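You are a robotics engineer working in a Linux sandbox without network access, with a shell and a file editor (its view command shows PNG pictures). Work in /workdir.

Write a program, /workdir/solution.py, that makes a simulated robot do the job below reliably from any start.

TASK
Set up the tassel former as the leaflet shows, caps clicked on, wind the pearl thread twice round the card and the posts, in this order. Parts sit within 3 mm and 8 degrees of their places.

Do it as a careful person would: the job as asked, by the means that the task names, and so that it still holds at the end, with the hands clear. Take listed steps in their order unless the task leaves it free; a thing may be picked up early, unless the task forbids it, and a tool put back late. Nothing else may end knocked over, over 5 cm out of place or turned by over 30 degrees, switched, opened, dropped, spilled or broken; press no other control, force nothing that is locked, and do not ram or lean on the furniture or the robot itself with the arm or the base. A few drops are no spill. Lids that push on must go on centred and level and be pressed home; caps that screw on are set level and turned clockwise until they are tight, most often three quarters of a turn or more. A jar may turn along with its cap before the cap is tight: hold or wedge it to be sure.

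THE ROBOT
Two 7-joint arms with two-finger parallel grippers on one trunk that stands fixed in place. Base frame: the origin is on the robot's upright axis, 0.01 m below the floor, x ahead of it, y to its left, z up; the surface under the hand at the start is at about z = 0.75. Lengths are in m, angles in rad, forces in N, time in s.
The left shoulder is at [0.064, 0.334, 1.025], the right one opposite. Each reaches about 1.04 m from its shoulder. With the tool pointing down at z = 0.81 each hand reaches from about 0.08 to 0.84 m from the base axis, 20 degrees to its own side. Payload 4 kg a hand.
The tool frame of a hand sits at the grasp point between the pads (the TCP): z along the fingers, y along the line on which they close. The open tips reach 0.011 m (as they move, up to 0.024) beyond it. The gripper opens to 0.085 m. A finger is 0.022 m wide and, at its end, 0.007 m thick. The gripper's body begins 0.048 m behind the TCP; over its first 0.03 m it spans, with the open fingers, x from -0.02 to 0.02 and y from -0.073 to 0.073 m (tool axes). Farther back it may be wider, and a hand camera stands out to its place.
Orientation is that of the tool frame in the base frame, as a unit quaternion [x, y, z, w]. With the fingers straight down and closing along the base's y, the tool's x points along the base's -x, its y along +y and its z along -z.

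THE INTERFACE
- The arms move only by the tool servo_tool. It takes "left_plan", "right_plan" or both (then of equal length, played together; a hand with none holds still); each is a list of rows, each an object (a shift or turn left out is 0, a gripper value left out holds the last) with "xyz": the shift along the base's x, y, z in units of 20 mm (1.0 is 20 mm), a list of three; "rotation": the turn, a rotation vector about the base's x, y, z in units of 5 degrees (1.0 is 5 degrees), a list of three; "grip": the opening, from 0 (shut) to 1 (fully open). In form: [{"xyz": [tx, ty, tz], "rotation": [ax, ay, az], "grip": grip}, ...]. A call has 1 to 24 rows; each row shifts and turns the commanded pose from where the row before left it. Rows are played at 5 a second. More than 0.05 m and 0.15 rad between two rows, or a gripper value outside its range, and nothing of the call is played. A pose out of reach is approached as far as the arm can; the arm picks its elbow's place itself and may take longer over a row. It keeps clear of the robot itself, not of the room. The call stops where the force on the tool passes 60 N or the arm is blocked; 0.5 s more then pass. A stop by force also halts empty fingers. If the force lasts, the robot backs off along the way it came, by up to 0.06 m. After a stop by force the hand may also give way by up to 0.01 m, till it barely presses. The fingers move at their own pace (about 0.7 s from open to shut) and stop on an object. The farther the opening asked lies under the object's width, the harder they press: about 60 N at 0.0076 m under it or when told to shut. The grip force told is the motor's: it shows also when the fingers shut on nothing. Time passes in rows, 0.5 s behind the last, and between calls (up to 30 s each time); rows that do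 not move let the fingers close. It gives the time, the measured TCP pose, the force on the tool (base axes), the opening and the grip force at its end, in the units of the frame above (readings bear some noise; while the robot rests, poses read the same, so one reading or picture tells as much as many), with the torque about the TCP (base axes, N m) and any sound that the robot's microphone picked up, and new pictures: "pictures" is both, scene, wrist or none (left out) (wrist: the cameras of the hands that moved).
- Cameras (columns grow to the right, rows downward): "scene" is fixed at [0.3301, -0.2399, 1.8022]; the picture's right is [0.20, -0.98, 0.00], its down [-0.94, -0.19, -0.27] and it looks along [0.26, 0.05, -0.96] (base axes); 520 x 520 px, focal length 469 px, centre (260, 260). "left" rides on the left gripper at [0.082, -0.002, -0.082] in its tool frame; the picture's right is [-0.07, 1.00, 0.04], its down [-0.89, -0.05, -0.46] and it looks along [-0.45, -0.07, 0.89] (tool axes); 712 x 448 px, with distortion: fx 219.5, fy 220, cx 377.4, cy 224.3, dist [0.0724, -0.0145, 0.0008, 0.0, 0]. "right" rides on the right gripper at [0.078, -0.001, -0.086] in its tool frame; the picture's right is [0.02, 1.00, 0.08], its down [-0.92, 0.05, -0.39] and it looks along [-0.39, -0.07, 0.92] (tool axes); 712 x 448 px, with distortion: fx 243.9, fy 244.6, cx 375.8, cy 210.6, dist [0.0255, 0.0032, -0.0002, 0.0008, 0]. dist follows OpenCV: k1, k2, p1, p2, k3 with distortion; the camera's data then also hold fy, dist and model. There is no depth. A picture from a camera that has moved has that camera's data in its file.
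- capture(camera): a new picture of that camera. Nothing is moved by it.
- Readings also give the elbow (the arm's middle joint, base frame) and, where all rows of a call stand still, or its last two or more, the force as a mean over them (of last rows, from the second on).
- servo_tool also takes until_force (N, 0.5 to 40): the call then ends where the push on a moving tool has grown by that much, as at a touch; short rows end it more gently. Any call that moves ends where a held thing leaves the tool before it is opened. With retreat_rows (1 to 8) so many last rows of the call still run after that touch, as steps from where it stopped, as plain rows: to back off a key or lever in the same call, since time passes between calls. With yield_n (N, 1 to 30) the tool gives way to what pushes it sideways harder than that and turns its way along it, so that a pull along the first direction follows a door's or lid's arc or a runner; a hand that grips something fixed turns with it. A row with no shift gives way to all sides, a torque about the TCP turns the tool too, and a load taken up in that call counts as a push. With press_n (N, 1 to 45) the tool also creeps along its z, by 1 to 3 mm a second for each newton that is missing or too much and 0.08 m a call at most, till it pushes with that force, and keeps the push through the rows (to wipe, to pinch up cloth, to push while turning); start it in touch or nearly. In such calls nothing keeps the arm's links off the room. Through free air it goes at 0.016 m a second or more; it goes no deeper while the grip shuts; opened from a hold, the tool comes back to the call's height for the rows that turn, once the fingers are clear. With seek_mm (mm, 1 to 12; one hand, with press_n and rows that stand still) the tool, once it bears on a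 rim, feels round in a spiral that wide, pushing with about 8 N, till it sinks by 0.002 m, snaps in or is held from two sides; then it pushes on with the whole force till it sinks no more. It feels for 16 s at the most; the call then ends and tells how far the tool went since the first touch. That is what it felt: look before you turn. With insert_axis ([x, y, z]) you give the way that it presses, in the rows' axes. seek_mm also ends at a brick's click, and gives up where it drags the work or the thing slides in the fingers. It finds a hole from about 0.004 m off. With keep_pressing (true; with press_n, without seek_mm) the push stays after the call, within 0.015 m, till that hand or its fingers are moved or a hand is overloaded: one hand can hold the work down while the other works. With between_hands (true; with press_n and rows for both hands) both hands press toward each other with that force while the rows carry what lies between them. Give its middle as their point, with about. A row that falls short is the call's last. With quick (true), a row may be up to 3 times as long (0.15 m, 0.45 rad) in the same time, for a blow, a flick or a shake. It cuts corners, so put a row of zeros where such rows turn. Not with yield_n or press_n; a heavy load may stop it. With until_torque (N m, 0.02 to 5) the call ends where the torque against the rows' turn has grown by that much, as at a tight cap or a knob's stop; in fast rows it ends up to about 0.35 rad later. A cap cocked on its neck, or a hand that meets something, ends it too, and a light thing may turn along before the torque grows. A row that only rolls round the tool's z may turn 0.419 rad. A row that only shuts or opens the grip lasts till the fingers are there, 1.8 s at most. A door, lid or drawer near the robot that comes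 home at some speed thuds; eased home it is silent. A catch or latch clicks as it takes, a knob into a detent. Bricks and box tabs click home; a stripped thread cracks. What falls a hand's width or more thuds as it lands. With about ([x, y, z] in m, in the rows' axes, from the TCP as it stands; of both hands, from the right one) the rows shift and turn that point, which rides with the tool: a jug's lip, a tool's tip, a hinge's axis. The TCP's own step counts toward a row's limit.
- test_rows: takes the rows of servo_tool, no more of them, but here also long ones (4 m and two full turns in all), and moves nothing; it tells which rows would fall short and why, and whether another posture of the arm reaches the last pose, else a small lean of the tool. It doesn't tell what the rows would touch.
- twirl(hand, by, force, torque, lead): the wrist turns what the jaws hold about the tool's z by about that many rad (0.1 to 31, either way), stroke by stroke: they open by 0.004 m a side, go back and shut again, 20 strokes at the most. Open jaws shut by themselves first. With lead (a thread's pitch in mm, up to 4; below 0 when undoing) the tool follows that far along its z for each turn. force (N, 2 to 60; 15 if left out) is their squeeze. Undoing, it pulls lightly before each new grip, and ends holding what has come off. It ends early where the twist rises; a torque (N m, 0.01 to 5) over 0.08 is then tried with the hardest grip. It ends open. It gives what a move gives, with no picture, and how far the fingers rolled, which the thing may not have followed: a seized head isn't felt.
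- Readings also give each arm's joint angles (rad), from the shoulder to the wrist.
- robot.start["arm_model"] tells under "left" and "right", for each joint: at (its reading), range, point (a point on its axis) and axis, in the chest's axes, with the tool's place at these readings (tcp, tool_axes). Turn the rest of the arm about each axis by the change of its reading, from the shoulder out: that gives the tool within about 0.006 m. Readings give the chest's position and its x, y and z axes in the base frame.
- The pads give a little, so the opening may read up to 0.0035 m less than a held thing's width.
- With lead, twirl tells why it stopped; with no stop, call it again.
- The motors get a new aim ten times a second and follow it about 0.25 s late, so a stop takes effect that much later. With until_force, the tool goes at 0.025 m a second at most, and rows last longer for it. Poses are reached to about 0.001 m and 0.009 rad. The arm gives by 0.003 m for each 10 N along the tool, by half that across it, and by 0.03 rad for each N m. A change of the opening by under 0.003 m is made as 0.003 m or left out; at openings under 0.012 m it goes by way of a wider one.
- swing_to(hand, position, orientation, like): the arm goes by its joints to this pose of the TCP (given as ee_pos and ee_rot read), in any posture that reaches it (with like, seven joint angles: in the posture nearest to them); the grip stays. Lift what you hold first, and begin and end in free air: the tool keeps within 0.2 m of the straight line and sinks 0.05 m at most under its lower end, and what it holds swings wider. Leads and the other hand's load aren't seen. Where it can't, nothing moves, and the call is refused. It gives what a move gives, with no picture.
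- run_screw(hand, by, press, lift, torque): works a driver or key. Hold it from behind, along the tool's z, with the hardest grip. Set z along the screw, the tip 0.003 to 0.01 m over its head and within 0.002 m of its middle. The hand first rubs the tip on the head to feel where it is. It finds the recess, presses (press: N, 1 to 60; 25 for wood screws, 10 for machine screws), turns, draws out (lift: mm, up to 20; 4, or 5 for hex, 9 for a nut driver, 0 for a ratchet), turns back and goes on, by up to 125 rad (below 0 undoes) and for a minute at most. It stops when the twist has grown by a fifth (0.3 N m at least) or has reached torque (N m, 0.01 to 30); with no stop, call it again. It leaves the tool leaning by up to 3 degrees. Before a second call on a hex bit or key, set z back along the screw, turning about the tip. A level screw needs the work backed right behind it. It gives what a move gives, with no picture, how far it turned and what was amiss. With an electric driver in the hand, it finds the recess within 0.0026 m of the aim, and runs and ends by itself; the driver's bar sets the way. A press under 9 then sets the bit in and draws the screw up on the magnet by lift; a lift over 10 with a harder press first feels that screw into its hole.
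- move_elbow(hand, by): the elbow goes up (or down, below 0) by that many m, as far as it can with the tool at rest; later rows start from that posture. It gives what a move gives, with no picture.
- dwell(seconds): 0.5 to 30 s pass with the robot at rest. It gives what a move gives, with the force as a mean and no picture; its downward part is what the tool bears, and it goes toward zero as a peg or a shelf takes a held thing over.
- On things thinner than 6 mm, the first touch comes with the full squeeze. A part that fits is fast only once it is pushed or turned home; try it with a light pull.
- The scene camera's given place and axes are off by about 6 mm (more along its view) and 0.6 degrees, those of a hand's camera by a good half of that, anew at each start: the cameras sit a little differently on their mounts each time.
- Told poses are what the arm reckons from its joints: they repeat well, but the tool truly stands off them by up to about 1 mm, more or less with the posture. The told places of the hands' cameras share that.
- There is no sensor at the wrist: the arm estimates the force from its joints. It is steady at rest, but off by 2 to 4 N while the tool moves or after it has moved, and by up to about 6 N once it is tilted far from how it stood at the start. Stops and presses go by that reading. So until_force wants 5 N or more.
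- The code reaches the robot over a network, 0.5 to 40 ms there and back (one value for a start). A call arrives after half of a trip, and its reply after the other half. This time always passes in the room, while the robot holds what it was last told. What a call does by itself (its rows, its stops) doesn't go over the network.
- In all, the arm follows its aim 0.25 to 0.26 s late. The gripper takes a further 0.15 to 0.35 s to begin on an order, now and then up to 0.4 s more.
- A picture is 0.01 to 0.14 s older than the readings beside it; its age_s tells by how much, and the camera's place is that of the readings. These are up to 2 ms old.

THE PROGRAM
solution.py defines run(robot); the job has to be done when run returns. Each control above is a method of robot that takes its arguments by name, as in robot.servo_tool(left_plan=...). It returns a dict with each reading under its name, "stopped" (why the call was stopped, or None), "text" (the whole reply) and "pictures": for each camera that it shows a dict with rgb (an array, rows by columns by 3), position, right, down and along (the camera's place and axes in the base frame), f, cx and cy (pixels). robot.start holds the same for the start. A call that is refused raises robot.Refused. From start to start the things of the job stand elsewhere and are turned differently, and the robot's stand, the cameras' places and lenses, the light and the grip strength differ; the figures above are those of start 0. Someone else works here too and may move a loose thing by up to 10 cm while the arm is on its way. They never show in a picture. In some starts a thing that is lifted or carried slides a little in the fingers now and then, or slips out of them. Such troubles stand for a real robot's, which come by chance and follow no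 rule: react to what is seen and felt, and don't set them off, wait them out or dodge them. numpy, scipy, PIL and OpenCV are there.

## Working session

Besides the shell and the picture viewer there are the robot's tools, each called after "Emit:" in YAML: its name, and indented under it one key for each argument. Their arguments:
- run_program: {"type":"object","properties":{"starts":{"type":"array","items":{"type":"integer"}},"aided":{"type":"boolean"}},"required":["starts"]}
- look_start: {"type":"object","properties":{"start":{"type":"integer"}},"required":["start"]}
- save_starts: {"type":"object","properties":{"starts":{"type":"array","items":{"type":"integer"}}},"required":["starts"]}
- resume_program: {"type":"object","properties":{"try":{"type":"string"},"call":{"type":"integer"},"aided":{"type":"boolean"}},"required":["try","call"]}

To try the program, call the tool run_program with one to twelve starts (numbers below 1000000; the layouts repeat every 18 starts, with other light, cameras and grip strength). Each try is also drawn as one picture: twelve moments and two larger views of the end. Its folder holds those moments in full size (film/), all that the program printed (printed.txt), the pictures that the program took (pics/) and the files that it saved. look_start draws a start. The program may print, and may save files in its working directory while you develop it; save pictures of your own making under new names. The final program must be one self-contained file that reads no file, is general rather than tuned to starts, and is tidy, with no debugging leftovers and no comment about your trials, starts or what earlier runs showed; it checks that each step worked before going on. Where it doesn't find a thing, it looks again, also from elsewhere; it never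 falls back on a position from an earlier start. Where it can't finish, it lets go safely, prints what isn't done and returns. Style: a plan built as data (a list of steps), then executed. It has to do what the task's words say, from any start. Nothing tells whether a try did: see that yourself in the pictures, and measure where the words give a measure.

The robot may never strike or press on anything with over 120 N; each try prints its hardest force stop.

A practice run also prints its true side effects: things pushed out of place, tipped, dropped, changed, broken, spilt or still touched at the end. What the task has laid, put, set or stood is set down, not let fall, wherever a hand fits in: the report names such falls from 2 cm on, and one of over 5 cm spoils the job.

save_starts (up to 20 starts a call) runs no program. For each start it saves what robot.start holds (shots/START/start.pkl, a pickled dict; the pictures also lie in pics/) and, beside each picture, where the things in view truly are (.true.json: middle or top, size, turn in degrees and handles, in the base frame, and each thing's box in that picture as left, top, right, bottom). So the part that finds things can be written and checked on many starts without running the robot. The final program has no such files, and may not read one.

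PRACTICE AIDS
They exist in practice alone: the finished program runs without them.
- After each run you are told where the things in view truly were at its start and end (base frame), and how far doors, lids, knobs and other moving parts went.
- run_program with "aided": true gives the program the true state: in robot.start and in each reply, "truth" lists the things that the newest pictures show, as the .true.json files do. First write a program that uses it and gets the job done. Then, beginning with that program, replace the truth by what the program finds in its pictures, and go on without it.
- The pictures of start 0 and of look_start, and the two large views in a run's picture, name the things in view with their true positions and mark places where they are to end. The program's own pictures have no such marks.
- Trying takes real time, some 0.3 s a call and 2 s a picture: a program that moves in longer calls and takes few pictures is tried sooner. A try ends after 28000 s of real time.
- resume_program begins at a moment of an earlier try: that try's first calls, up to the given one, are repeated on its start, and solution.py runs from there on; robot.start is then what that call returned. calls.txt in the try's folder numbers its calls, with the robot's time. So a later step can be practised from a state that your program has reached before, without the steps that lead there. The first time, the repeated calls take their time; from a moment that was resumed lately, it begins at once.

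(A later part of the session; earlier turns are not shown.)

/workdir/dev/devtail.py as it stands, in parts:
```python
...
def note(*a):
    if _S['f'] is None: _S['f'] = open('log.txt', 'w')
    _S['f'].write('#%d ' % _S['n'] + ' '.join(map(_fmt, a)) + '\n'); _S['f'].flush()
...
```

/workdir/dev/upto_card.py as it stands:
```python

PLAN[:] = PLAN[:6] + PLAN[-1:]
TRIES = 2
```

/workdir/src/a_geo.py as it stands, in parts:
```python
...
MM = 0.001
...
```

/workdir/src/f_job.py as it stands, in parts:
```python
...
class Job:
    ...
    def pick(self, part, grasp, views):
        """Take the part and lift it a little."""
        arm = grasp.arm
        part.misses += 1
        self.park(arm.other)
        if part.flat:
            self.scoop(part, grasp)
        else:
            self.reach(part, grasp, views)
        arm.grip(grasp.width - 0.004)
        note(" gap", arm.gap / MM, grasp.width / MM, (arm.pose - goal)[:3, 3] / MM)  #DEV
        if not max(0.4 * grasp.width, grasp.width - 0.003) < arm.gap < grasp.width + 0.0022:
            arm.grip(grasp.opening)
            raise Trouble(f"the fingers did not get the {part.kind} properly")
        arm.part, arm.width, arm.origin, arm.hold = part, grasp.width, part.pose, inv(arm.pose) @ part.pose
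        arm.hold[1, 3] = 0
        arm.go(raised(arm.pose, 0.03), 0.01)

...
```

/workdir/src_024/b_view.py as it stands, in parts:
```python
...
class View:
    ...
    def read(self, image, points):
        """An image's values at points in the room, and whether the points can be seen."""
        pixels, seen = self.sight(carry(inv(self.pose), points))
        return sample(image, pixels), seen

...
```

```bash
cd /workdir; cat src/d_arm.py
```

```text
# ---------------------------------------------------------------- the arms

WRIST_TO_TCP, UPPER_ARM, FOREARM, STRETCH = 0.3095, 0.421, 0.3144, 0.7275
# How far the elbow may stand out to the side, in degrees about the line from shoulder to wrist.
SWIVELS = np.arange(10, 105, 0.5)
# The joint angles that are used: clear of the joints' ends, and of a straight shoulder, elbow or wrist.
JOINT_RANGES = np.array([(-2.8, 2.8), (0.25, 2), (-2.8, 2.8), (0.28, 2.42), (-0.7, 2.75), (0.55, 1.92), (-2.85, 2.85)])
FULLY_OPEN = 0.085


class Trouble(Exception):
    """Something did not go as planned; the step may be tried again."""


def attitude(heading, lean, roll=0):
    """Tool axes with the fingers leaning from straight down toward a heading, the camera on top."""
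    angles = np.stack(np.broadcast_arrays(heading, roll, np.negative(lean)), -1)
    return Rotation.from_euler("ZXY", angles, degrees=True).as_matrix() * [1, -1, -1]


def raised(pose, height):
    return frame(height * Z) @ pose


class Arm:
    """One arm with its gripper and camera, and the part that it holds."""

    def __init__(self, robot, reading, name):
        self.robot, self.reading, self.name = robot, reading, name
        self.side, self.offset = 1 if name == "left" else -1, np.zeros(3)
        upright, level = reading["arm_model"][name]["point"][:2]
        self.shoulder = reading["chest position"] + np.r_[upright[:2], level[2]] @ reading["chest axes"]
        picture = reading["pictures"][name]
        self.camera, self.eye = Camera(picture), carry(inv(self.pose), picture["position"])
        self.other = self.part = self.hold = self.width = self.origin = None
        self.clicked = False

    def call(self, control, **arguments):
        try:
            reply = getattr(self.robot, control)(**arguments)
        except self.robot.Refused as refusal:
            raise Trouble(f"{control} was refused: {refusal}") from None
        self.reading.update(reply)
        self.clicked |= any(sound in str(reply.get("heard")) for sound in ("snap", "click"))
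        return reply

    def correct(self, offset):
        """From now on, take the arm to stand off its told place by this much."""
        self.offset, self.shoulder = self.offset + offset, self.shoulder + offset

    def read(self, what):
        return np.array(self.reading[f"{self.name}_{what}"], float)

    @property
    def pose(self):
        return frame(self.read("ee_pos") + self.offset, Rotation.from_quat(self.read("ee_rot")).as_matrix())

    @property
    def gap(self):
        return float(self.read("finger_gap"))

    @property
    def holding(self):
        return self.part is not None and self.gap > max(0.4 * self.width, self.width - 0.0033)

    def boxes(self, gap=None):
        return gripper_boxes(self.gap if gap is None else gap, self.eye)

    def placed(self, pose=None):
        return [((self.pose if pose is None else pose) @ local, half) for local, half in self.boxes()]

    def angles(self, poses):
        """Heading, lean and roll, with the heading in the range that this wrist can turn through."""
        euler = Rotation.from_matrix(poses[..., :3, :3] * [1, -1, -1]).as_euler("ZXY", degrees=True)
        middle = -70 * self.side
        return np.stack([wrap(euler[..., 0] - middle) + middle, -euler[..., 2], euler[..., 1]], -1)

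    def postures(self, poses, swivels):
        """The joint angles and the elbow's place for each tool pose and each swivel."""
        wrist = (poses[:, :3, 3] - WRIST_TO_TCP * poses[:, :3, 2] - self.shoulder)[:, None]
        reach = np.clip(norm(wrist, axis=-1, keepdims=True), 0.2, UPPER_ARM + FOREARM - 1e-4)
        line, out = unit(wrist), unit(np.cross(Z, wrist))
        along = (UPPER_ARM ** 2 - FOREARM ** 2 + reach ** 2) / (2 * reach)
        swivels = np.reshape(swivels, (-1, 1)) * DEG
        across = np.cross(line, out) * np.cos(swivels) + self.side * out * np.sin(swivels)
        elbow = along * line + np.sqrt(UPPER_ARM ** 2 - along ** 2) * across
        hinge = np.cross(across, line)
        upper, fore = (np.stack([np.cross(hinge, link), hinge, link], -1)
                       for link in (unit(elbow), unit(reach * line - elbow)))
        hand = np.swapaxes(fore, -1, -2) @ poses[:, None, :3, :3] * [-1, -1, 1]

        def ball(axes, first_sign):
            return [first_sign * np.arctan2(axes[..., 1, 2], axes[..., 0, 2]), np.arccos(axes[..., 2, 2].clip(-1, 1)),
                    self.side * np.arctan2(axes[..., 2, 1], -axes[..., 2, 0])]

        bend = np.arccos((upper[..., 2] * fore[..., 2]).sum(-1))
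        return np.stack(ball(upper, -self.side) + [bend] + ball(hand, self.side), -1), self.shoulder + elbow

    @property
    def swivel(self):
        return SWIVELS[norm(self.postures(self.pose[None], SWIVELS)[1][0] - self.read("elbow"), axis=1).argmin()]

    def eased(self, poses, hold=None, part=None):
        """The poses, leaned by a few degrees about the held part's foot where the arm is too short for them."""
        hold, part = (hold, part) if part else (self.hold, self.part)
        pivots = (poses @ hold)[:, :3, 3] + part.shape.skin[:, 2].min() * Z if part else poses[:, :3, 3]
        home, back = self.shoulder - pivots, poses[:, :3, 3] - WRIST_TO_TCP * poses[:, :3, 2] - pivots
        a, b = norm(home, axis=1), norm(back, axis=1)
        now, widest = np.arccos(np.clip([(home * back).sum(1), (a * a + b * b - STRETCH ** 2) / 2] / a / b, -1, 1))
        turns = unit(np.cross(back, home)) * np.clip(now - widest, 0, 4.5 * DEG)[:, None]
        levers = poses[:, :3, 3] - pivots
        return nudged(poses, np.c_[Rotation.from_rotvec(turns).apply(levers) - levers, turns])

    def comfort(self, poses, swivels):
        """For each tool pose and each swivel, the least margin to any limit and how awkward it is."""
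        joints, elbow = self.postures(poses, swivels)
        wrist = (poses[:, :3, 3] - WRIST_TO_TCP * poses[:, :3, 2])[:, None] + 0 * elbow
        over_table = [elbow[..., 2] - WORK_HEIGHT - 0.16, wrist[..., 2] - WORK_HEIGHT - 0.1]
        under_shelf = [np.maximum(1.28 - joint[..., 2], 0.5 - joint[..., 0]) for joint in (elbow, wrist)]
        margins = np.concatenate([joints - JOINT_RANGES[:, 0], JOINT_RANGES[:, 1] - joints,
                                  8 * np.stack(over_table + under_shelf + [wrist[..., 0] - 0.18], -1)], -1)
        return margins.min(-1), (np.maximum(1 - margins / 0.45, 0) ** 2).sum(-1) + ((swivels - 55) / 80) ** 2

    def strain(self, poses, slack=0.0):
        """How awkward each tool pose is for this arm (inf: out of reach)."""
        margin, cost = self.comfort(poses, np.arange(20, 100, 15))
        heading = self.angles(poses)[:, 0] * -self.side
        fine = (margin > -slack) & (np.abs(heading[:, None] - 70) < 165)
        return np.where(fine, cost, np.inf).min(1) + ((heading - 30) / 150) ** 2

    def prepare(self, poses, may_move=True):
        """Move the elbow so that the arm gets as far along the poses as it can; tells how far to go.

        On its way the arm takes the postures that change its joints least, so the elbow drifts.
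        """
        poses = np.array(poses)
        (joints, elbows), (margin, cost) = self.postures(poses, SWIVELS), self.comfort(poses, SWIVELS)
        now = SWIVELS.searchsorted(self.swivel)
        fine = margin > min(-0.08, margin[0, now] - 0.02)
        fine[1:, [0, -1]] = False
        track = [[now] + [start for start in range(10, len(SWIVELS), 15)
                          if may_move and fine[0, min(start, now):max(start, now) + 1].all()]]
        for before, after in zip(joints, joints[1:]):
            track.append(norm(after - before[track[-1], None], axis=-1).argmin(1))
        visited = np.arange(len(poses))[:, None], np.array(track)
        counts = fine[visited].cumprod(0).sum(0) - 1
        bother = (visited[1][0] != now) * (0.3 if len(poses) > 8 else 10)
        best = np.lexsort((cost[visited].mean(0) / 2 + cost[visited][-1] + bother, -counts))[0]
        if counts[best] < 1:
            raise Trouble(f"the {self.name} arm has no posture for its way")
        if best:
            by = elbows[0, track[0][best], 2] - self.read("elbow")[2]
            self.call("move_elbow", hand=self.name, by=float(np.clip(by, -0.4, 0.4)))
            return len(poses) if self.twisted else self.prepare(poses, may_move=False)
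        return counts[0] if counts[0] == len(poses) - 1 else max(1, 2 * counts[0] // 3)

    def aimed(self, eye, heading, lean):
        """The tool pose that puts the camera at this place."""
        axes = attitude(heading, lean)
        return frame(eye - axes @ self.eye, axes)

    def between(self, start, end, step, at_least=0):
        """Poses from start to end, close enough together to be rows."""
        a, b = self.angles(start), self.angles(end)
        count = int(max(norm(end[:3, 3] - start[:3, 3]) / step, norm(b - a) / 7, at_least)) + 1
        return [frame(place, attitude(*angles)) for place, angles in
                zip(np.linspace(start[:3, 3], end[:3, 3], count + 1)[1:], np.linspace(a, b, count + 1)[1:])]

    def move(self, legs, gap=None, **options):
        """Go through legs of (pose, step). Tells whether the tool touched something on the way."""
        way, poses = [self.pose], [self.pose]
        for pose, step in legs:
            way += list(self.eased(np.array(self.between(way[-1], pose, step))))
        # A joint that is hurried lags, and the others make up for it, which throws the elbow off.
        haste = np.abs(wrap(np.diff(self.postures(np.array(way), [55, self.swivel])[0], axis=0) / DEG)).max((1, 2)) / 9
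        for pose, count in zip(way[1:], haste):
            poses += self.between(poses[-1], pose, 0.045, min(count, 3))
        grip = {} if gap is None else {"grip": gap / FULLY_OPEN}
        while len(poses) > 1:
            count = 24 if options or len(poses) < 7 or self.twisted else min(24, self.prepare(poses))
            rows = [{"xyz": ((b - a)[:3, 3] / 0.02).tolist(),
                     "rotation": (Rotation.from_matrix((b @ inv(a))[:3, :3]).as_rotvec() / DEG / 5).tolist(), **grip}
                    for a, b in zip(poses[:count], poses[1:])]
            reply, poses = self.call("servo_tool", **{f"{self.name}_plan": rows}, **options), poses[count:]
            if self.part is not None and not self.holding:
                raise Trouble(f"the {self.part.kind} slipped out of the fingers")
            if reply["stopped"] or any("out of reach" in key for key in reply):
                if "until_force" in options:
                    return True
                raise Trouble(f"the {self.name} arm did not get where it should")
        return False

    def go(self, pose, step=0.02, **options):
        return self.move([(pose, step)], **options)

    def grip(self, gap):
        self.call("servo_tool", **{f"{self.name}_plan": [{"grip": float(np.clip(gap / FULLY_OPEN, 0, 1))}]})

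    def swing(self, pose):
        self.call("swing_to", hand=self.name, position=pose[:3, 3].tolist(),
                  orientation=Rotation.from_matrix(pose[:3, :3]).as_quat().tolist(),
                  like=self.postures(pose[None], 55)[0][0, 0].tolist())

    @property
    def twisted(self):
        """Whether the arm is in none of the postures that are planned with."""
        return norm(self.postures(self.pose[None], SWIVELS)[0][0] - self.read("joint angles"), axis=1).min() > 1

    def look(self):
        picture = self.call("capture", camera=self.name)["pictures"][self.name]
        picture = dict(picture, position=picture["position"] + self.offset)
        return View(self.camera, picture, self.placed() + self.other.placed(), self.pose, self.gap)
```

```bash
cd /workdir/dev; python3 - <<'E'
p='/workdir/src/f_job.py'
s=open(p).read()
s=s.replace('''note(" gap", arm.gap / MM, grasp.width / MM, (arm.pose - goal)[:3, 3] / MM)''','''note(" gap", arm.gap / MM, grasp.width / MM)''')
open(p,'w').write(s)
E
sed -i 's/TRIES = 2/TRIES = 4/' upto_card.py; python3 build.py drop.py upto_card.py; cat devtail.py; cat ../src/c_bench.py
```

```text
def angle(a, b):
    return np.arccos(np.clip(unit(a) @ unit(b), -1, 1)) / DEG


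# ---- development only ----
import pickle as _pk, time as _time, traceback as _tb, builtins as _bi
_S = dict(n=0, truth={}, clock=0, f=None, rec=[], ims=[], t0=_time.time())
_NAMES = dict(post='grooved post', collar='post collar', card='laminate former card', cap='red post cap', bead='teal end bead', reel='reel holder', stand='winding stand', board='maroon winding board')
def _fmt(a):
    if isinstance(a, (float, np.floating)): return '%.2f' % a if abs(a) < 2 else '%.1f' % a
    if isinstance(a, (list, tuple, np.ndarray)): return '[' + ' '.join(map(_fmt, a)) + ']'
    return str(a)
def note(*a):
    if _S['f'] is None: _S['f'] = open('log.txt', 'w')
    _S['f'].write('#%d ' % _S['n'] + ' '.join(map(_fmt, a)) + '\n'); _S['f'].flush()
def print(*a):
    note('!!', *a); _bi.print(*a)
def versus(kind, pose):
    ts = _S['truth'].get(_NAMES[kind])
    if not ts: return '-'
    n, ts = ts
    p = pose[:3, 3] + (kind == 'post') * 0.0043 * pose[:3, 2]
    t = min(ts, key=lambda t: norm(p - t['centre'])); c = np.array(t['centre'])
    if kind in ('stand', 'reel'): c[2] = t['foot_top_z'][0]
    return '<%.1f %.1f %.1f y%.0f t%.0f/%d%s>' % (*(p - c) * 1000, wrap(bearing(pose[:3, 1]) - t['yaw'], 180) * (kind not in ('cap', 'bead', 'reel')), angle(pose[:3, 2], Z), t['tilt'], '' if n == _S['n'] else ' old')
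def show(tag, views, shape, pose, N=200, lift=0):
    for v in views:
        im = (255 * (np.clip(v.rgb - BLACK, 0, 255) / 255.) ** 0.7).astype(np.uint8)
        c = carry(inv(v.pose), pose[:3, 3] + lift * Z); r = max(0.03, 1.25 * np.abs(shape.skin).max()) * v.camera.focal[0] / max(c[2], 0.02); k = N / 2 / r; o = v.camera.project(c)[0] - r
        im = cv2.warpAffine(im, np.array([[k, 0, -o[0] * k], [0, k, -o[1] * k]]), (N, N), flags=cv2.INTER_CUBIC)
        px, n, l = outline(v, shape, (inv(v.pose) @ pose)[None])
        for (a, b), w in zip((px[0] - o) * k, l[0]):
            if w > 0 and not lift: cv2.line(im, tuple(((a * .75 + b * .25) * 16).astype(int)), tuple(((a * .25 + b * .75) * 16).astype(int)), (0, 255, 255), 1, cv2.LINE_AA, 4)
        cv2.putText(im, '%d %s' % (_S['n'], tag), (2, 12), 0, 0.42, (255, 255, 0)); _S['ims'].append((_S['n'], tag, im))
class _Rec:
    def __init__(s, robot):
        s.r = robot; s.Refused = robot.Refused; s.start = s.keep('start', {}, robot.start)
    def keep(s, name, kw, r):
        r = dict(r); d = {}
        for t in r.get('truth') or []:
            if 'centre' in t and 'tilt' in t: d.setdefault(t['name'], []).append(t)
        if r.get('pictures'): _S['truth'].update({k: (_S['n'], v) for k, v in d.items()})
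        q = dict(r); q['pictures'] = {c: {k: v for k, v in p.items() if k != 'rgb'} for c, p in (r.get('pictures') or {}).items()}
        _S['rec'].append((name, kw, q)); r.pop('truth', None); _S['clock'] = r.get('clock', _S['clock'])
        if r.get('heard') or (r.get('stopped') and 'until_force' not in kw): note('   heard/stop', r.get('heard'), str(r.get('stopped'))[:60])
        return r
    def __getattr__(s, name):
        def f(**kw):
            _S['n'] += 1
            return s.keep(name, kw, getattr(s.r, name)(**kw))
        return f
_run, _init, _look = run, Job.__init__, Arm.look
def _init2(job, robot):
    _init(job, robot); _S['job'] = job; _S['stash'] = []
def _look2(arm):
    v = _look(arm); v.n, v.name = _S['n'], arm.name; return v
Job.__init__, Arm.look = _init2, _look2
def stash(tag, views=(), part=None, **more):
    job = _S['job']; b = job.bench
    if b is None: return
    ix = lambda p: b.parts.index(p) if p in b.parts else None
    _S['stash'].append(copy.deepcopy(dict(n=_S['n'], tag=tag, more=more, part=ix(part), truth=_S['truth'],
        bench={k: v for k, v in vars(b).items() if k not in ('shapes', 'parts')}, parts=[{k: v for k, v in vars(p).items() if k != 'shape'} for p in b.parts],
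        job={k: v for k, v in vars(job).items() if k not in ('arms', 'left', 'right', 'bench')},
        views=[dict(n=v.n, name=v.name, told=v.told, robot_boxes=v.robot_boxes, tool=v.tool, gap=v.gap) for v in views],
        arms={a.name: dict(part=ix(a.part), hold=a.hold, width=a.width, cam={k: getattr(a.camera, k) for k in ('mount', 'white', 'felt')}) for a in job.arms})))
def run(robot):
    try: _run(_Rec(robot))
    except Exception: print(_tb.format_exc()[-700:])
    finally:
        note('END clock', _S['clock'], 'cpu', _time.process_time(), 'wall', _time.time() - _S['t0'])
        _pk.dump(_S['rec'], open('rec.pkl', 'wb')); _pk.dump(_S['ims'], open('ims.pkl', 'wb')); _pk.dump(_S['stash'], open('stash.pkl', 'wb'))


# ---------------------------------------------------------------- what is on the table

def spread(x, y, z, about_x, about_y, about_z):
    return np.array([x * MM, y * MM, z * MM, about_x * DEG, about_y * DEG, about_z * DEG])


# The ways in which each kind of part can lie, each with the turn after which it looks the same.
POSTURES = {
    "post": [(np.eye(4), 180), (turn(Y, 90), 360), (turn(X, 90), 360)],
    "collar": [(np.eye(4), 180), (turn(Y, 90), 180), (turn(X, 90), 180)],
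    "card": [(np.eye(4), 180), (turn(Y, 90), 180)],
    "cap": [(np.eye(4), 1), (turn(Y, 90), 360), (turn(Y, 125), 360), (turn(Y, 155), 360), (turn(Y, 180), 1)],
    "bead": [(turn(Y, 90), 180)],
}
FOUND, SURE = 0.3, 0.55
# How far right of the board's middle the things that are not of this job begin, in mm.
OTHER_THINGS = 430
# How much room it may take to get a fallen card up again.
ROOM_FOR_CARD = 0.14


class Part:
    def __init__(self, kind, shape, pose, merit=0):
        self.kind, self.shape, self.pose, self.merit = kind, shape, pose, merit
        self.seat, self.misses, self.laid = None, 0, False

    @property
    def place(self):
        return self.pose[:3, 3]

    @property
    def upright(self):
        return self.pose[2, 2] > 0.9

    @property
    def flat(self):
        return self.kind == "card" and abs(self.pose[2, 0]) > 0.55

    @property
    def boxes(self):
        return self.shape.placed(self.pose)


class Bench:
    """The board, the stand and the parts, as far as they have been seen."""

    def __init__(self, board, stand, scale):
        self.board, self.stand, self.parts, self.leaflet = board, stand, [], []
        self.resize(scale)

    def resize(self, scale):
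        self.scale, self.k, self.shapes = scale, scale * MM, make_shapes(scale)

    @classmethod
    def discover(cls, view):
        """A first idea of the board and the stand from one picture, or None."""
        view.expect("felt")
        middle = view.ground(view.camera.centre, WORK_HEIGHT)
        merit, board, scale = find_rectangle(view, middle, 0.35, (0.116, 0.236), span(30, 1.5),
                                             np.arange(0.87, 1.1, 0.02), 0.004)
        if merit < 0.65:
            return None
        view.expect("green")
        merit, stand, _ = find_rectangle(view, board[:3, 3] + 0.012 * Z, 0.12, (0.05, 0.07), span(88, 2),
                                         [scale], 0.002)
        return cls(board, frame(-0.012 * Z) @ stand, scale) if merit > 0.55 else None

    def calibrate(self, views, finger_views, known):
        """Learn the camera's mounting error and colours, and where its arm finds the board and the stand."""
        camera, pad = views[0].camera, pad_shape()
        doubt = [0.002] * 3 + [1e-5] * 5 if known else [0.01, 0.01, 0.015, 0.03, 0.01, 0.01, 0.03, 0.04]
        doubt = np.r_[spread(4, 4, 4, 0.4, 0.4, 0.4), doubt]

        def state(x):
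            return (nudged(camera.mount, x[:6]), nudged(self.board, [*x[6:9], 0, 0, x[9]]),
                    nudged(self.stand, [*x[6:8] + x[10:12], x[8], 0, 0, x[12]]))

        def layout(x):
            mount, board, stand = state(x)
            size = np.diag([1 + x[13]] * 3 + [1])
            things = [(view, self.shapes[name], pose @ size) for view in views
                      for name, pose in ((edges, board), ("stand", stand))]
            things += [(view, pad, view.tool @ np.diag([1, side, 1, 1]) @ frame([0, view.gap / 2, tip_reach(view.gap)]))
                       for view in with_fingers for side in (-1, 1)]
            return [(view, shape, inv(view.told @ mount) @ pose) for view, shape, pose in things]

        for edges, with_fingers, reaches in (("felt", [], (20, 14, 10, 7)), ("board", [], (5, 4, 3, 2)),
                                             ("board", finger_views, (12, 8, 5, 3, 2, 1.5))):
            for view in views:
                view.expect(None)
            x = settle(layout, doubt, reaches)
            camera.mount, self.board, self.stand = state(x)
            self.resize(self.scale * (1 + x[13]))

        def tone_at(points):
            tones = [view.read(view.tone, carry(self.board, points * self.k)) for view in views]
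            return np.median(np.concatenate([tone[seen] for tone, seen in tones]), 0)

        camera.white = tone_at(np.r_[lattice([-150, -180], span(250, 25), [-10]),
                                     lattice(span(100, 25), [-290, -265, 265], [-10])])
        camera.felt = (tone_at(lattice(span(100, 20), [-100, 110, 140, 170, 200], [0])) - camera.white)[1:]

    @property
    def table(self):
        return self.board[2, 3] - 10 * self.k

    def on_board(self, middle, half):
        return self.board @ frame(np.array(middle) * self.k), np.array(half) * self.k

    def holders(self):
        return self.shapes["board"].placed(self.board)[1:]

    def find_leaflet(self, views):
        """Note where the leaflet leans, so that the hands keep off it. Tells whether it was seen."""
        shape = leaflet_shape()
        for view in views:
            view.expect(shape.colour)
        poses = np.array([self.board @ frame([x, y, -10 * self.k]) @ turn(Z, yaw) @ turn(Y, -55)
                          for x, y, yaw in lattice(np.arange(0.11, 0.26, 0.007), span(0.12, 0.01), span(8, 4))])
        doubt = spread(5, 5, 0.5, 0.2, 0.2, 2)
        pose = climb(views, shape, poses, doubt)
        self.leaflet = shape.placed(refine(views, shape, pose, doubt))[:1]
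        return support(views, shape, pose[None])[0] > FOUND / 2

    def loose(self, kind):
        return [part for part in self.parts if part.kind == kind and part.seat is None]

    def solids(self, but=None):
        """Everything that stands on the table or on the board, as boxes."""
        parts = [box for part in self.parts if part is not but for box in part.boxes]
        return parts + self.holders() + self.shapes["stand"].placed(self.stand) + self.leaflet

    def obstacles(self, but=None):
        """The solids, the room under the mounted caps, and the table right of the work, where other things lie."""
        eaves = [(pose @ frame(-0.04 * Z), half + [0.002, 0.002, 0.04]) for part in self.parts
                 if part.kind == "cap" and part.seat is not None and part is not but for pose, half in part.boxes]
        edge = OTHER_THINGS + max([0] + [self.astray(part.place) + 60 for part in self.parts])
        return self.solids(but) + eaves + [self.on_board((0, -edge - 270, 70), (400, 270, 90))]

    def astray(self, place):
        """How many mm a place lies within the part of the table where the other things are."""
        return -carry(inv(self.board), place)[1] / self.k - OTHER_THINGS

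    def is_found(self, merit, pose):
        """Whether a fit is good enough; among the other things, which are not known, it has to be better."""
        return merit > FOUND and (merit > SURE or self.astray(pose[:3, 3]) < 0)

    def ground(self, wider=0):
        """The table and the board as boxes, the board wider by some mm."""
        return [self.on_board((0, 0, -30), (900, 1200, 20)), self.on_board((0, 0, -5), (120 + wider, 240 + wider, 5))]

    def put_stand(self, pose):
        """Take the stand, with what is mounted on it, to be at this pose."""
        for part in self.parts:
            if part.seat is not None:
                part.pose = pose @ inv(self.stand) @ part.pose
        self.stand = pose

    def free_spots(self, part):
        """Level places with room around them, on the board and in front of it."""
        spots = carry(self.board, np.r_[lattice([-175, -215], span(200, 40), [-10]),
                                        lattice(span(60, 30), [140, 170], [0])] * self.k)
        spots = spots[spots[:, 1] < 0.08]
        for card in self.loose("card"):
            spots = spots[card.upright | (norm(spots - card.place, axis=1) > ROOM_FOR_CARD + 0.03)]
        if part.kind == "bead":
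            middle = self.stand[:3, 3]
            spots = spots[np.argsort(-unit(spots - middle) @ (part.place - middle))[:8]]
        room = clearance(np.array([frame(spot) for spot in spots]), [(np.eye(4), 0.02 * Z)], self.obstacles(part))
        return spots[room >= min(0.07, room.max())]

    def floor(self, points, wider=0):
        """The height of the table, the board, a holder or the stand under each point."""
        height = np.full(points.shape[:-1], self.table)
        for pose, half in self.ground(wider)[1:] + self.holders() + self.shapes["stand"].placed(self.stand):
            over = (np.abs((points - pose[:3, 3]) @ pose[:3, :2]) < half[:2]).all(-1)
            height[over] = pose[2, 3] + half[2]
        return height

    def rested(self, shape, poses):
        """The poses lowered onto what is under them, and tipped where the shape would tip."""
        arms = carry(poses, shape.skin) - poses[:, None, :3, 3]
        slopes = np.r_[[[0, 0]], [[s * np.cos(t), s * np.sin(t)] for s in (0.1, 0.2, 0.3, 0.42)
                                  for t in np.arange(12) * np.pi / 6]]
        needed = (self.floor(carry(poses, 0.92 * shape.skin)) - arms[..., 2])[..., None] - arms[..., :2] @ slopes.T
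        heights = needed.max(1)
        best = (heights + 0.002 * norm(slopes, axis=1)).argmin(1)
        out = poses.copy()
        tips = Rotation.from_rotvec(np.c_[slopes[best, 1], -slopes[best, 0], 0 * best]).as_matrix()
        out[:, :3, :3], out[:, 2, 3] = tips @ poses[:, :3, :3], heights[np.arange(len(best)), best]
        return out

    def prepare(self, views, kind, but=None):
        """Make the pictures ready for a search for this kind of part."""
        colour = self.shapes[kind].colour
        alike = [box for part in self.parts if part is not but and part.shape.colour == colour for box in part.boxes]
        if colour == "wood":
            alike += self.holders() + self.shapes["stand"].placed(self.stand)[1:]
            alike += [self.on_board((side * 116, 0, -5), (3.7, 240, 5)) for side in (-1, 1)]
            alike += [self.on_board((0, side * 236, -5), (120, 3.7, 5)) for side in (-1, 1)]
        for view in views:
            view.expect(colour, self.solids(but), alike, self.ground()[1:])

    def spots(self, views, shape, posture, middle, reach):
        """Places near middle where the pictures agree on the colour at the height of such a part."""
        cell = 0.003
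        ticks = span(reach, cell)
        plane = lattice(ticks, ticks, [0]) + middle * [1, 1, 0]
        plane[:, 2] = np.minimum(self.floor(plane), self.board[2, 3] + 15 * self.k)
        size = np.ptp(carry(posture, shape.skin), axis=0)
        layers = []
        for level in (0.45, 0.8) if size[2] > 0.06 else (0.75,):
            readings = [view.read(view.match, plane + level * size[2] * Z) for view in views]
            count = sum(seen for _, seen in readings)
            layers.append((sum(match * seen for match, seen in readings) - 0.2) / (count + 0.5))
        plan = np.clip(np.min(layers, 0) + 0.3, 0, 1).reshape(len(ticks), -1) ** 2
        wide = ndimage.grey_opening(ndimage.grey_closing(plan, 4), int((min(size[:2]) + 0.03) / cell))
        plan = np.maximum(plan - ndimage.grey_dilation(wide, 7), 0)
        blobs = ndimage.gaussian_filter(plan, max(size[:2].mean() / 3, 0.006) / cell)
        peaks = np.flatnonzero((blobs == ndimage.maximum_filter(blobs, 9)) & (blobs > 0.008))
        return plane[peaks[np.argsort(-blobs.ravel()[peaks])]]

    def guesses(self, shape, place, posture, reach, step):
        """Poses in which the shape could rest near this place, and how far off each may be."""
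        lie, period = posture
        size, ticks = np.ptp(carry(lie, shape.skin), axis=0), span(reach, step)
        poses = np.array([frame(place + shift) @ turn(Z, yaw) @ lie for shift in lattice(ticks, ticks, [0])
                          for yaw in np.arange(0, period, 30 if size[:2].max() < 0.03 else 12)])
        if size[2] > 0.06:
            poses[:, 2, 3] = min(self.floor(place[None])[0], self.board[2, 3]) - shape.skin[:, 2].min()
            return poses, spread(2, 2, 0.7, 1.5, 1.5, 8)
        uneven = np.ptp(self.floor(carry(poses, shape.skin))) > 0
        tipping = (0.2 if uneven else 0.06) / size.max()
        return self.rested(shape, poses), spread(2, 2, 1, tipping, tipping, 6)

    def fit(self, views, shape, place, postures):
        """How well the pictures bear out the shape near this place, and its best pose."""
        def afloat(pose):
            return min(abs(carry(pose, shape.skin)[:, 2].min() - self.floor(pose[None, :3, 3])[0]), 0.005)

        results = []
        for posture in postures:
            poses, doubt = self.guesses(shape, place, posture, 0.007, 0.0035)
            pose = refine(views, shape, climb(views, shape, poses, doubt), doubt / 2)
            if posture[1] > 1:
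                turned = nudged(pose, np.arange(0, posture[1], 15)[:, None] * spread(0, 0, 0, 0, 0, 1))
                pose = refine(views, shape, climb(views, shape, turned, doubt / 3), doubt / 2)
            if shape is self.shapes["post"] and pose[2, 2] < 0.9:
                either_way = np.array([pose, pose @ turn(X, 180)])
                pose = either_way[support(views, self.shapes["pin"], either_way).argmax()]
            results.append((support(views, shape, pose[None])[0], pose))
        self.last = [round(r[0], 2) for r in results]  #DEV
        return max(results, key=lambda result: result[0] - 30 * afloat(result[1]) * (shape.colour == "red"))

    def search(self, views, kind, middle, reach, postures):
        """The part of this kind near middle that is not known yet and shows best, or None."""
        self.prepare(views, kind)
        shape, rough = self.shapes[kind], []

        def is_new(place):
            return ((self.astray(place) < 0 or self.astray(middle) > 0)
                    and all(norm(place - part.place) > 0.012 for part in self.parts if part.kind == kind))

        for posture in postures:
            for spot in list(filter(is_new, self.spots(views, shape, posture[0], middle, reach)))[:14]:
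                poses = self.guesses(shape, spot, posture, 0.012 if kind in ("collar", "card") else 0.004, 0.004)[0]
                merit = support(views, shape, poses)
                rough.append((merit.max(), poses[merit.argmax(), :3, 3], posture))
        rough = sorted((guess for guess in rough if is_new(guess[1])), key=first, reverse=True)
        results = [self.fit(views, shape, place, [posture]) for merit, place, posture in rough[:3]
                   if merit > rough[0][0] - 0.2]
        merit, pose = max((result for result in results if is_new(result[1][:3, 3])), key=first, default=(0, None))
        self.last = [round(r[0], 2) for r in results] + [round(r[0], 2) for r in rough]  #DEV
        return Part(kind, shape, pose, merit) if self.is_found(merit, pose) else None

    def gap_is_open(self, views):
        """Whether the stand's green shows between the posts, where the card's lower end belongs."""
        gap = carry(self.stand, lattice([0], span(8, 2), np.arange(53, 60)) * self.k)
        self.last = [np.mean(view.read(view.likeness("green"), gap)[0] > 0) for view in views]  #DEV
        return np.mean([view.read(view.likeness("green"), gap)[0] > 0 for view in views]) > 0.04

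    def strands(self, views):
        """How many strands of the thread are seen to pass in front of both posts, above the collars."""
        heights, counts = np.arange(41, 112, 0.5), {-1: [], 1: []}
        for view, side, y in itertools.product(views, counts, (21, 24, 27, 30, 33)):
            line = carry(self.stand, lattice([-15], side * y + span(1.5, 0.75), heights) * self.k)
            blue = view.read(view.rgb, line)[0][:, 2].reshape(-1, len(heights)).mean(0)
            ridges = ndimage.white_tophat(np.log(blue), 40)
            peaks = signal.find_peaks(ridges, height=max(0.3, 0.45 * ridges.max()), prominence=0.08)[0]
            counts[side].append(len(peaks))
        self.last = counts  #DEV
        return min(sorted(seen)[-2] for seen in counts.values())
```

Emit:
run_program:
  starts: [19,23,24,26]
  aided: true

```text
start 19: the program ran to its end; ended at 515 s after 201 calls; force stops 0; side effects: none; picture: runs/026_start19/film.png
truly, at the start (base frame, m): grooved post middle [0.658, -0.304, 0.817], turned 89.0 degrees; post collar middle [0.469, -0.103, 0.762], turned -141.0 degrees; grooved post middle [0.657, -0.365, 0.817], turned 89.0 degrees; post collar middle [0.498, -0.017, 0.765], turned -135.0 degrees; laminate former card middle [0.588, -0.334, 0.797], turned -91.0 degrees; red post cap middle [0.494, -0.185, 0.768], turned 175.0 degrees; red post cap middle [0.689, -0.389, 0.768], turned 150.0 degrees; pearl thread middle [0.681, 0.241, 0.754]; card top [0.62, -0.15, 0.834], turned 75.0 degrees; winding stand middle [0.613, -0.177, 0.776], turned -105.0 degrees; maroon winding board middle [0.593, -0.174, 0.763], turned -91.0 degrees; teal end bead middle [0.597, 0.329, 0.759], turned 97.0 degrees; pink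 kurti middle [0.606, -0.708, 0.782], its own corners (two of the hem, then the upper outer ends) [[0.602, -0.628, 0.751], [0.61, -0.701, 0.751], [0.507, -0.756, 0.751], [0.683, -0.654, 0.751]], the middle of its top edge [0.582, -0.791, 0.755], 20% lying open; former leaflet middle [0.857, -0.201, 0.882], turned -94.0 degrees; reel holder middle [0.812, 0.184, 0.773], turned -83.0 degrees
truly, at the end (base frame, m): grooved post middle [0.605, -0.205, 0.832], turned 76.0 degrees; post collar middle [0.62, -0.15, 0.799], turned 75.0 degrees; grooved post middle [0.62, -0.15, 0.832], turned 75.0 degrees; post collar middle [0.606, -0.205, 0.799], turned -105.0 degrees; laminate former card middle [0.612, -0.177, 0.843], turned -105.0 degrees; red post cap middle [0.494, -0.185, 0.768], turned 175.0 degrees; red post cap middle [0.69, -0.389, 0.768], turned 150.0 degrees; pearl thread middle [0.681, 0.241, 0.754]; card top [0.62, -0.15, 0.834], turned 75.0 degrees; teal end bead middle [0.597, 0.329, 0.759], turned 97.0 degrees; pink kurti middle [0.606, -0.708, 0.782], its own corners (two of the hem, then the upper outer ends) [[0.602, -0.628, 0.751], [0.61, -0.701, 0.751], [0.507, -0.756, 0.751], [0.683, -0.654, 0.751]], the middle of its top edge [0.582, -0.791, 0.755], 20% lying open; winding stand middle [0.613, -0.177, 0.776], turned -105.0 degrees; maroon winding board middle [0.593, -0.174, 0.763], turned -91.0 degrees
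TEST: fingers opened on purpose at [ 0.59  -0.34   0.926]
card in the grooves: the card slipped out of the fingers
The former is set up and the thread is wound twice round it.

start 23: the program ran to its end; ended at 794 s after 315 calls; force stops 0; side effects: fm card was dropped, not set down; picture: runs/026_start23/film.png
truly, at the start (base frame, m): grooved post middle [0.721, -0.301, 0.814], turned 102.0 degrees; post collar middle [0.572, 0.047, 0.759], turned 112.0 degrees; grooved post middle [0.685, -0.402, 0.814], turned 84.0 degrees; post collar middle [0.586, -0.015, 0.761], turned -67.0 degrees; laminate former card middle [0.643, -0.354, 0.794], turned -97.0 degrees; red post cap middle [0.528, -0.463, 0.754], turned 84.0 degrees; red post cap middle [0.546, -0.073, 0.754], turned 60.0 degrees; pearl thread middle [0.913, 0.178, 0.748]; card top [0.688, -0.172, 0.831], turned 73.0 degrees; winding stand middle [0.679, -0.2, 0.772], turned -107.0 degrees; maroon winding board middle [0.665, -0.191, 0.759], turned -97.0 degrees
truly, at the end (base frame, m): grooved post middle [0.586, -0.232, 0.83], turned 59.0 degrees; post collar middle [0.586, -0.232, 0.796], turned 58.0 degrees; grooved post middle [0.616, -0.182, 0.83], turned 59.0 degrees; post collar middle [0.616, -0.182, 0.796], turned -123.0 degrees; laminate former card middle [0.576, -0.339, 0.767], turned -110.0 degrees; red post cap middle [0.528, -0.463, 0.754], turned 84.0 degrees; red post cap middle [0.501, -0.061, 0.754], turned 60.0 degrees; pearl thread middle [0.913, 0.178, 0.748]; card top [0.616, -0.182, 0.831], turned 59.0 degrees; winding stand middle [0.601, -0.207, 0.772], turned -121.0 degrees; pink kurti middle [0.622, -0.722, 0.777], its own corners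 (two of the hem, then the upper outer ends) [[0.627, -0.643, 0.746], [0.627, -0.716, 0.746], [0.519, -0.76, 0.746], [0.705, -0.677, 0.746]], the middle of its top edge [0.59, -0.803, 0.75], 20% lying open; maroon winding board middle [0.589, -0.194, 0.759], turned -111.0 degrees; teal end bead middle [0.833, 0.348, 0.754], turned 64.0 degrees
collar on the right post: the collar slipped out of the fingers
TEST: fingers opened on purpose at [ 0.65  -0.334  0.988]
card in the grooves: the card slipped out of the fingers
card in the grooves: the fingers cannot get at the card
card in the grooves: the stand is not where it was
card in the grooves: the fingers cannot get at the card
card in the grooves: the card is not where it was
Not done: card in the grooves

start 24: the program ran to its end; ended at 1201 s after 457 calls; force stops 0; side effects: fm card was dropped, not set down; picture: runs/026_start24/film.png
truly, at the start (base frame, m): grooved post middle [0.704, -0.286, 0.806], turned 74.0 degrees; post collar middle [0.678, 0.093, 0.751], turned 139.0 degrees; grooved post middle [0.727, -0.344, 0.806], turned 89.0 degrees; post collar middle [0.53, -0.288, 0.75], turned -67.0 degrees; laminate former card middle [0.658, -0.312, 0.787], turned -91.0 degrees; red post cap middle [0.595, -0.183, 0.757], turned 62.0 degrees; red post cap middle [0.686, -0.405, 0.748], turned 171.0 degrees; pearl thread middle [0.726, 0.164, 0.743]; card top [0.688, -0.124, 0.823], turned 88.0 degrees; maroon winding board middle [0.665, -0.151, 0.752], turned -91.0 degrees; winding stand middle [0.687, -0.152, 0.766], turned -92.0 degrees; teal end bead middle [0.634, 0.253, 0.749], turned 129.0 degrees; pink kurti middle [0.671, -0.685, 0.771], its own corners (two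 of the hem, then the upper outer ends) [[0.668, -0.605, 0.741], [0.675, -0.678, 0.74], [0.571, -0.732, 0.74], [0.749, -0.632, 0.74]], the middle of its top edge [0.646, -0.768, 0.744], 20% lying open
truly, at the end (base frame, m): grooved post middle [0.684, -0.18, 0.822], turned 87.0 degrees; post collar middle [0.684, -0.181, 0.789], turned 87.0 degrees; grooved post middle [0.687, -0.124, 0.822], turned 87.0 degrees; post collar middle [0.687, -0.124, 0.789], turned -93.0 degrees; laminate former card middle [0.691, -0.256, 0.759], turned -87.0 degrees; red post cap middle [0.594, -0.183, 0.757], turned 62.0 degrees; red post cap middle [0.686, -0.405, 0.748], turned 171.0 degrees; pearl thread middle [0.726, 0.164, 0.743]; card top [0.687, -0.124, 0.823], turned 87.0 degrees; pink kurti middle [0.671, -0.685, 0.771], its own corners (two of the hem, then the upper outer ends) [[0.668, -0.605, 0.741], [0.675, -0.678, 0.74], [0.571, -0.732, 0.74], [0.749, -0.632, 0.74]], the middle of its top edge [0.646, -0.768, 0.744], 20% lying open; maroon winding board middle [0.664, -0.151, 0.752], turned -91.0 degrees; winding stand middle [0.686, -0.152, 0.766], turned -93.0 degrees
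TEST: fingers opened on purpose at [ 0.664 -0.265  0.984]
card in the grooves: the card slipped out of the fingers
card in the grooves: the fingers met something on their way down
card in the grooves: the fingers met something on their way down
card in the grooves: the card does not come to lie as needed
Not done: card in the grooves

start 26: the program ran to its end; ended at 739 s after 293 calls; force stops 0; side effects: none; picture: runs/026_start26/film.png
truly, at the start (base frame, m): grooved post middle [0.708, -0.287, 0.816], turned 89.0 degrees; post collar middle [0.576, 0.067, 0.762], turned -109.0 degrees; grooved post middle [0.711, -0.351, 0.816], turned 92.0 degrees; post collar middle [0.511, -0.232, 0.76], turned -75.0 degrees; laminate former card middle [0.637, -0.322, 0.796], turned -88.0 degrees; red post cap middle [0.526, -0.348, 0.765], turned 157.0 degrees; red post cap middle [0.527, -0.141, 0.765], turned -152.0 degrees; pearl thread middle [0.727, 0.212, 0.751]; card top [0.625, -0.129, 0.833], turned 94.0 degrees; winding stand middle [0.626, -0.159, 0.774], turned -86.0 degrees; teal end bead middle [0.631, 0.262, 0.756], turned -157.0 degrees; maroon winding board middle [0.634, -0.156, 0.76], turned -88.0 degrees; pink kurti middle [0.675, -0.688, 0.778], its own corners (two of the hem, then the upper outer ends) [[0.667, -0.609, 0.748], [0.678, -0.681, 0.747], [0.578, -0.741, 0.747], [0.749, -0.63, 0.747]], the middle of its top edge [0.655, -0.773, 0.751], 20% lying open
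truly, at the end (base frame, m): grooved post middle [0.629, -0.188, 0.832], turned 94.0 degrees; post collar middle [0.625, -0.13, 0.798], turned -86.0 degrees; grooved post middle [0.625, -0.129, 0.832], turned 94.0 degrees; post collar middle [0.629, -0.188, 0.798], turned -87.0 degrees; laminate former card middle [0.625, 0.044, 0.78], turned 8.0 degrees; red post cap middle [0.527, -0.348, 0.765], turned 157.0 degrees; red post cap middle [0.528, -0.141, 0.765], turned -152.0 degrees; pearl thread middle [0.727, 0.212, 0.751]; card top [0.625, -0.129, 0.833], turned 94.0 degrees; teal end bead middle [0.631, 0.262, 0.756], turned -157.0 degrees; pink kurti middle [0.675, -0.688, 0.778], its own corners (two of the hem, then the upper outer ends) [[0.667, -0.609, 0.748], [0.678, -0.681, 0.747], [0.578, -0.741, 0.747], [0.749, -0.63, 0.747]], the middle of its top edge [0.655, -0.773, 0.751], 20% lying open; winding stand middle [0.627, -0.159, 0.774], turned -86.0 degrees; maroon winding board middle [0.634, -0.156, 0.76], turned -88.0 degrees
collar on the right post: the collar slipped out of the fingers
TEST: fingers opened on purpose at [ 0.63  -0.192  0.989]
card in the grooves: the card slipped out of the fingers
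card in the grooves: the fingers cannot get at the card
card in the grooves: the fingers cannot get at the card
card in the grooves: the fingers cannot get at the card
Not done: card in the grooves
```

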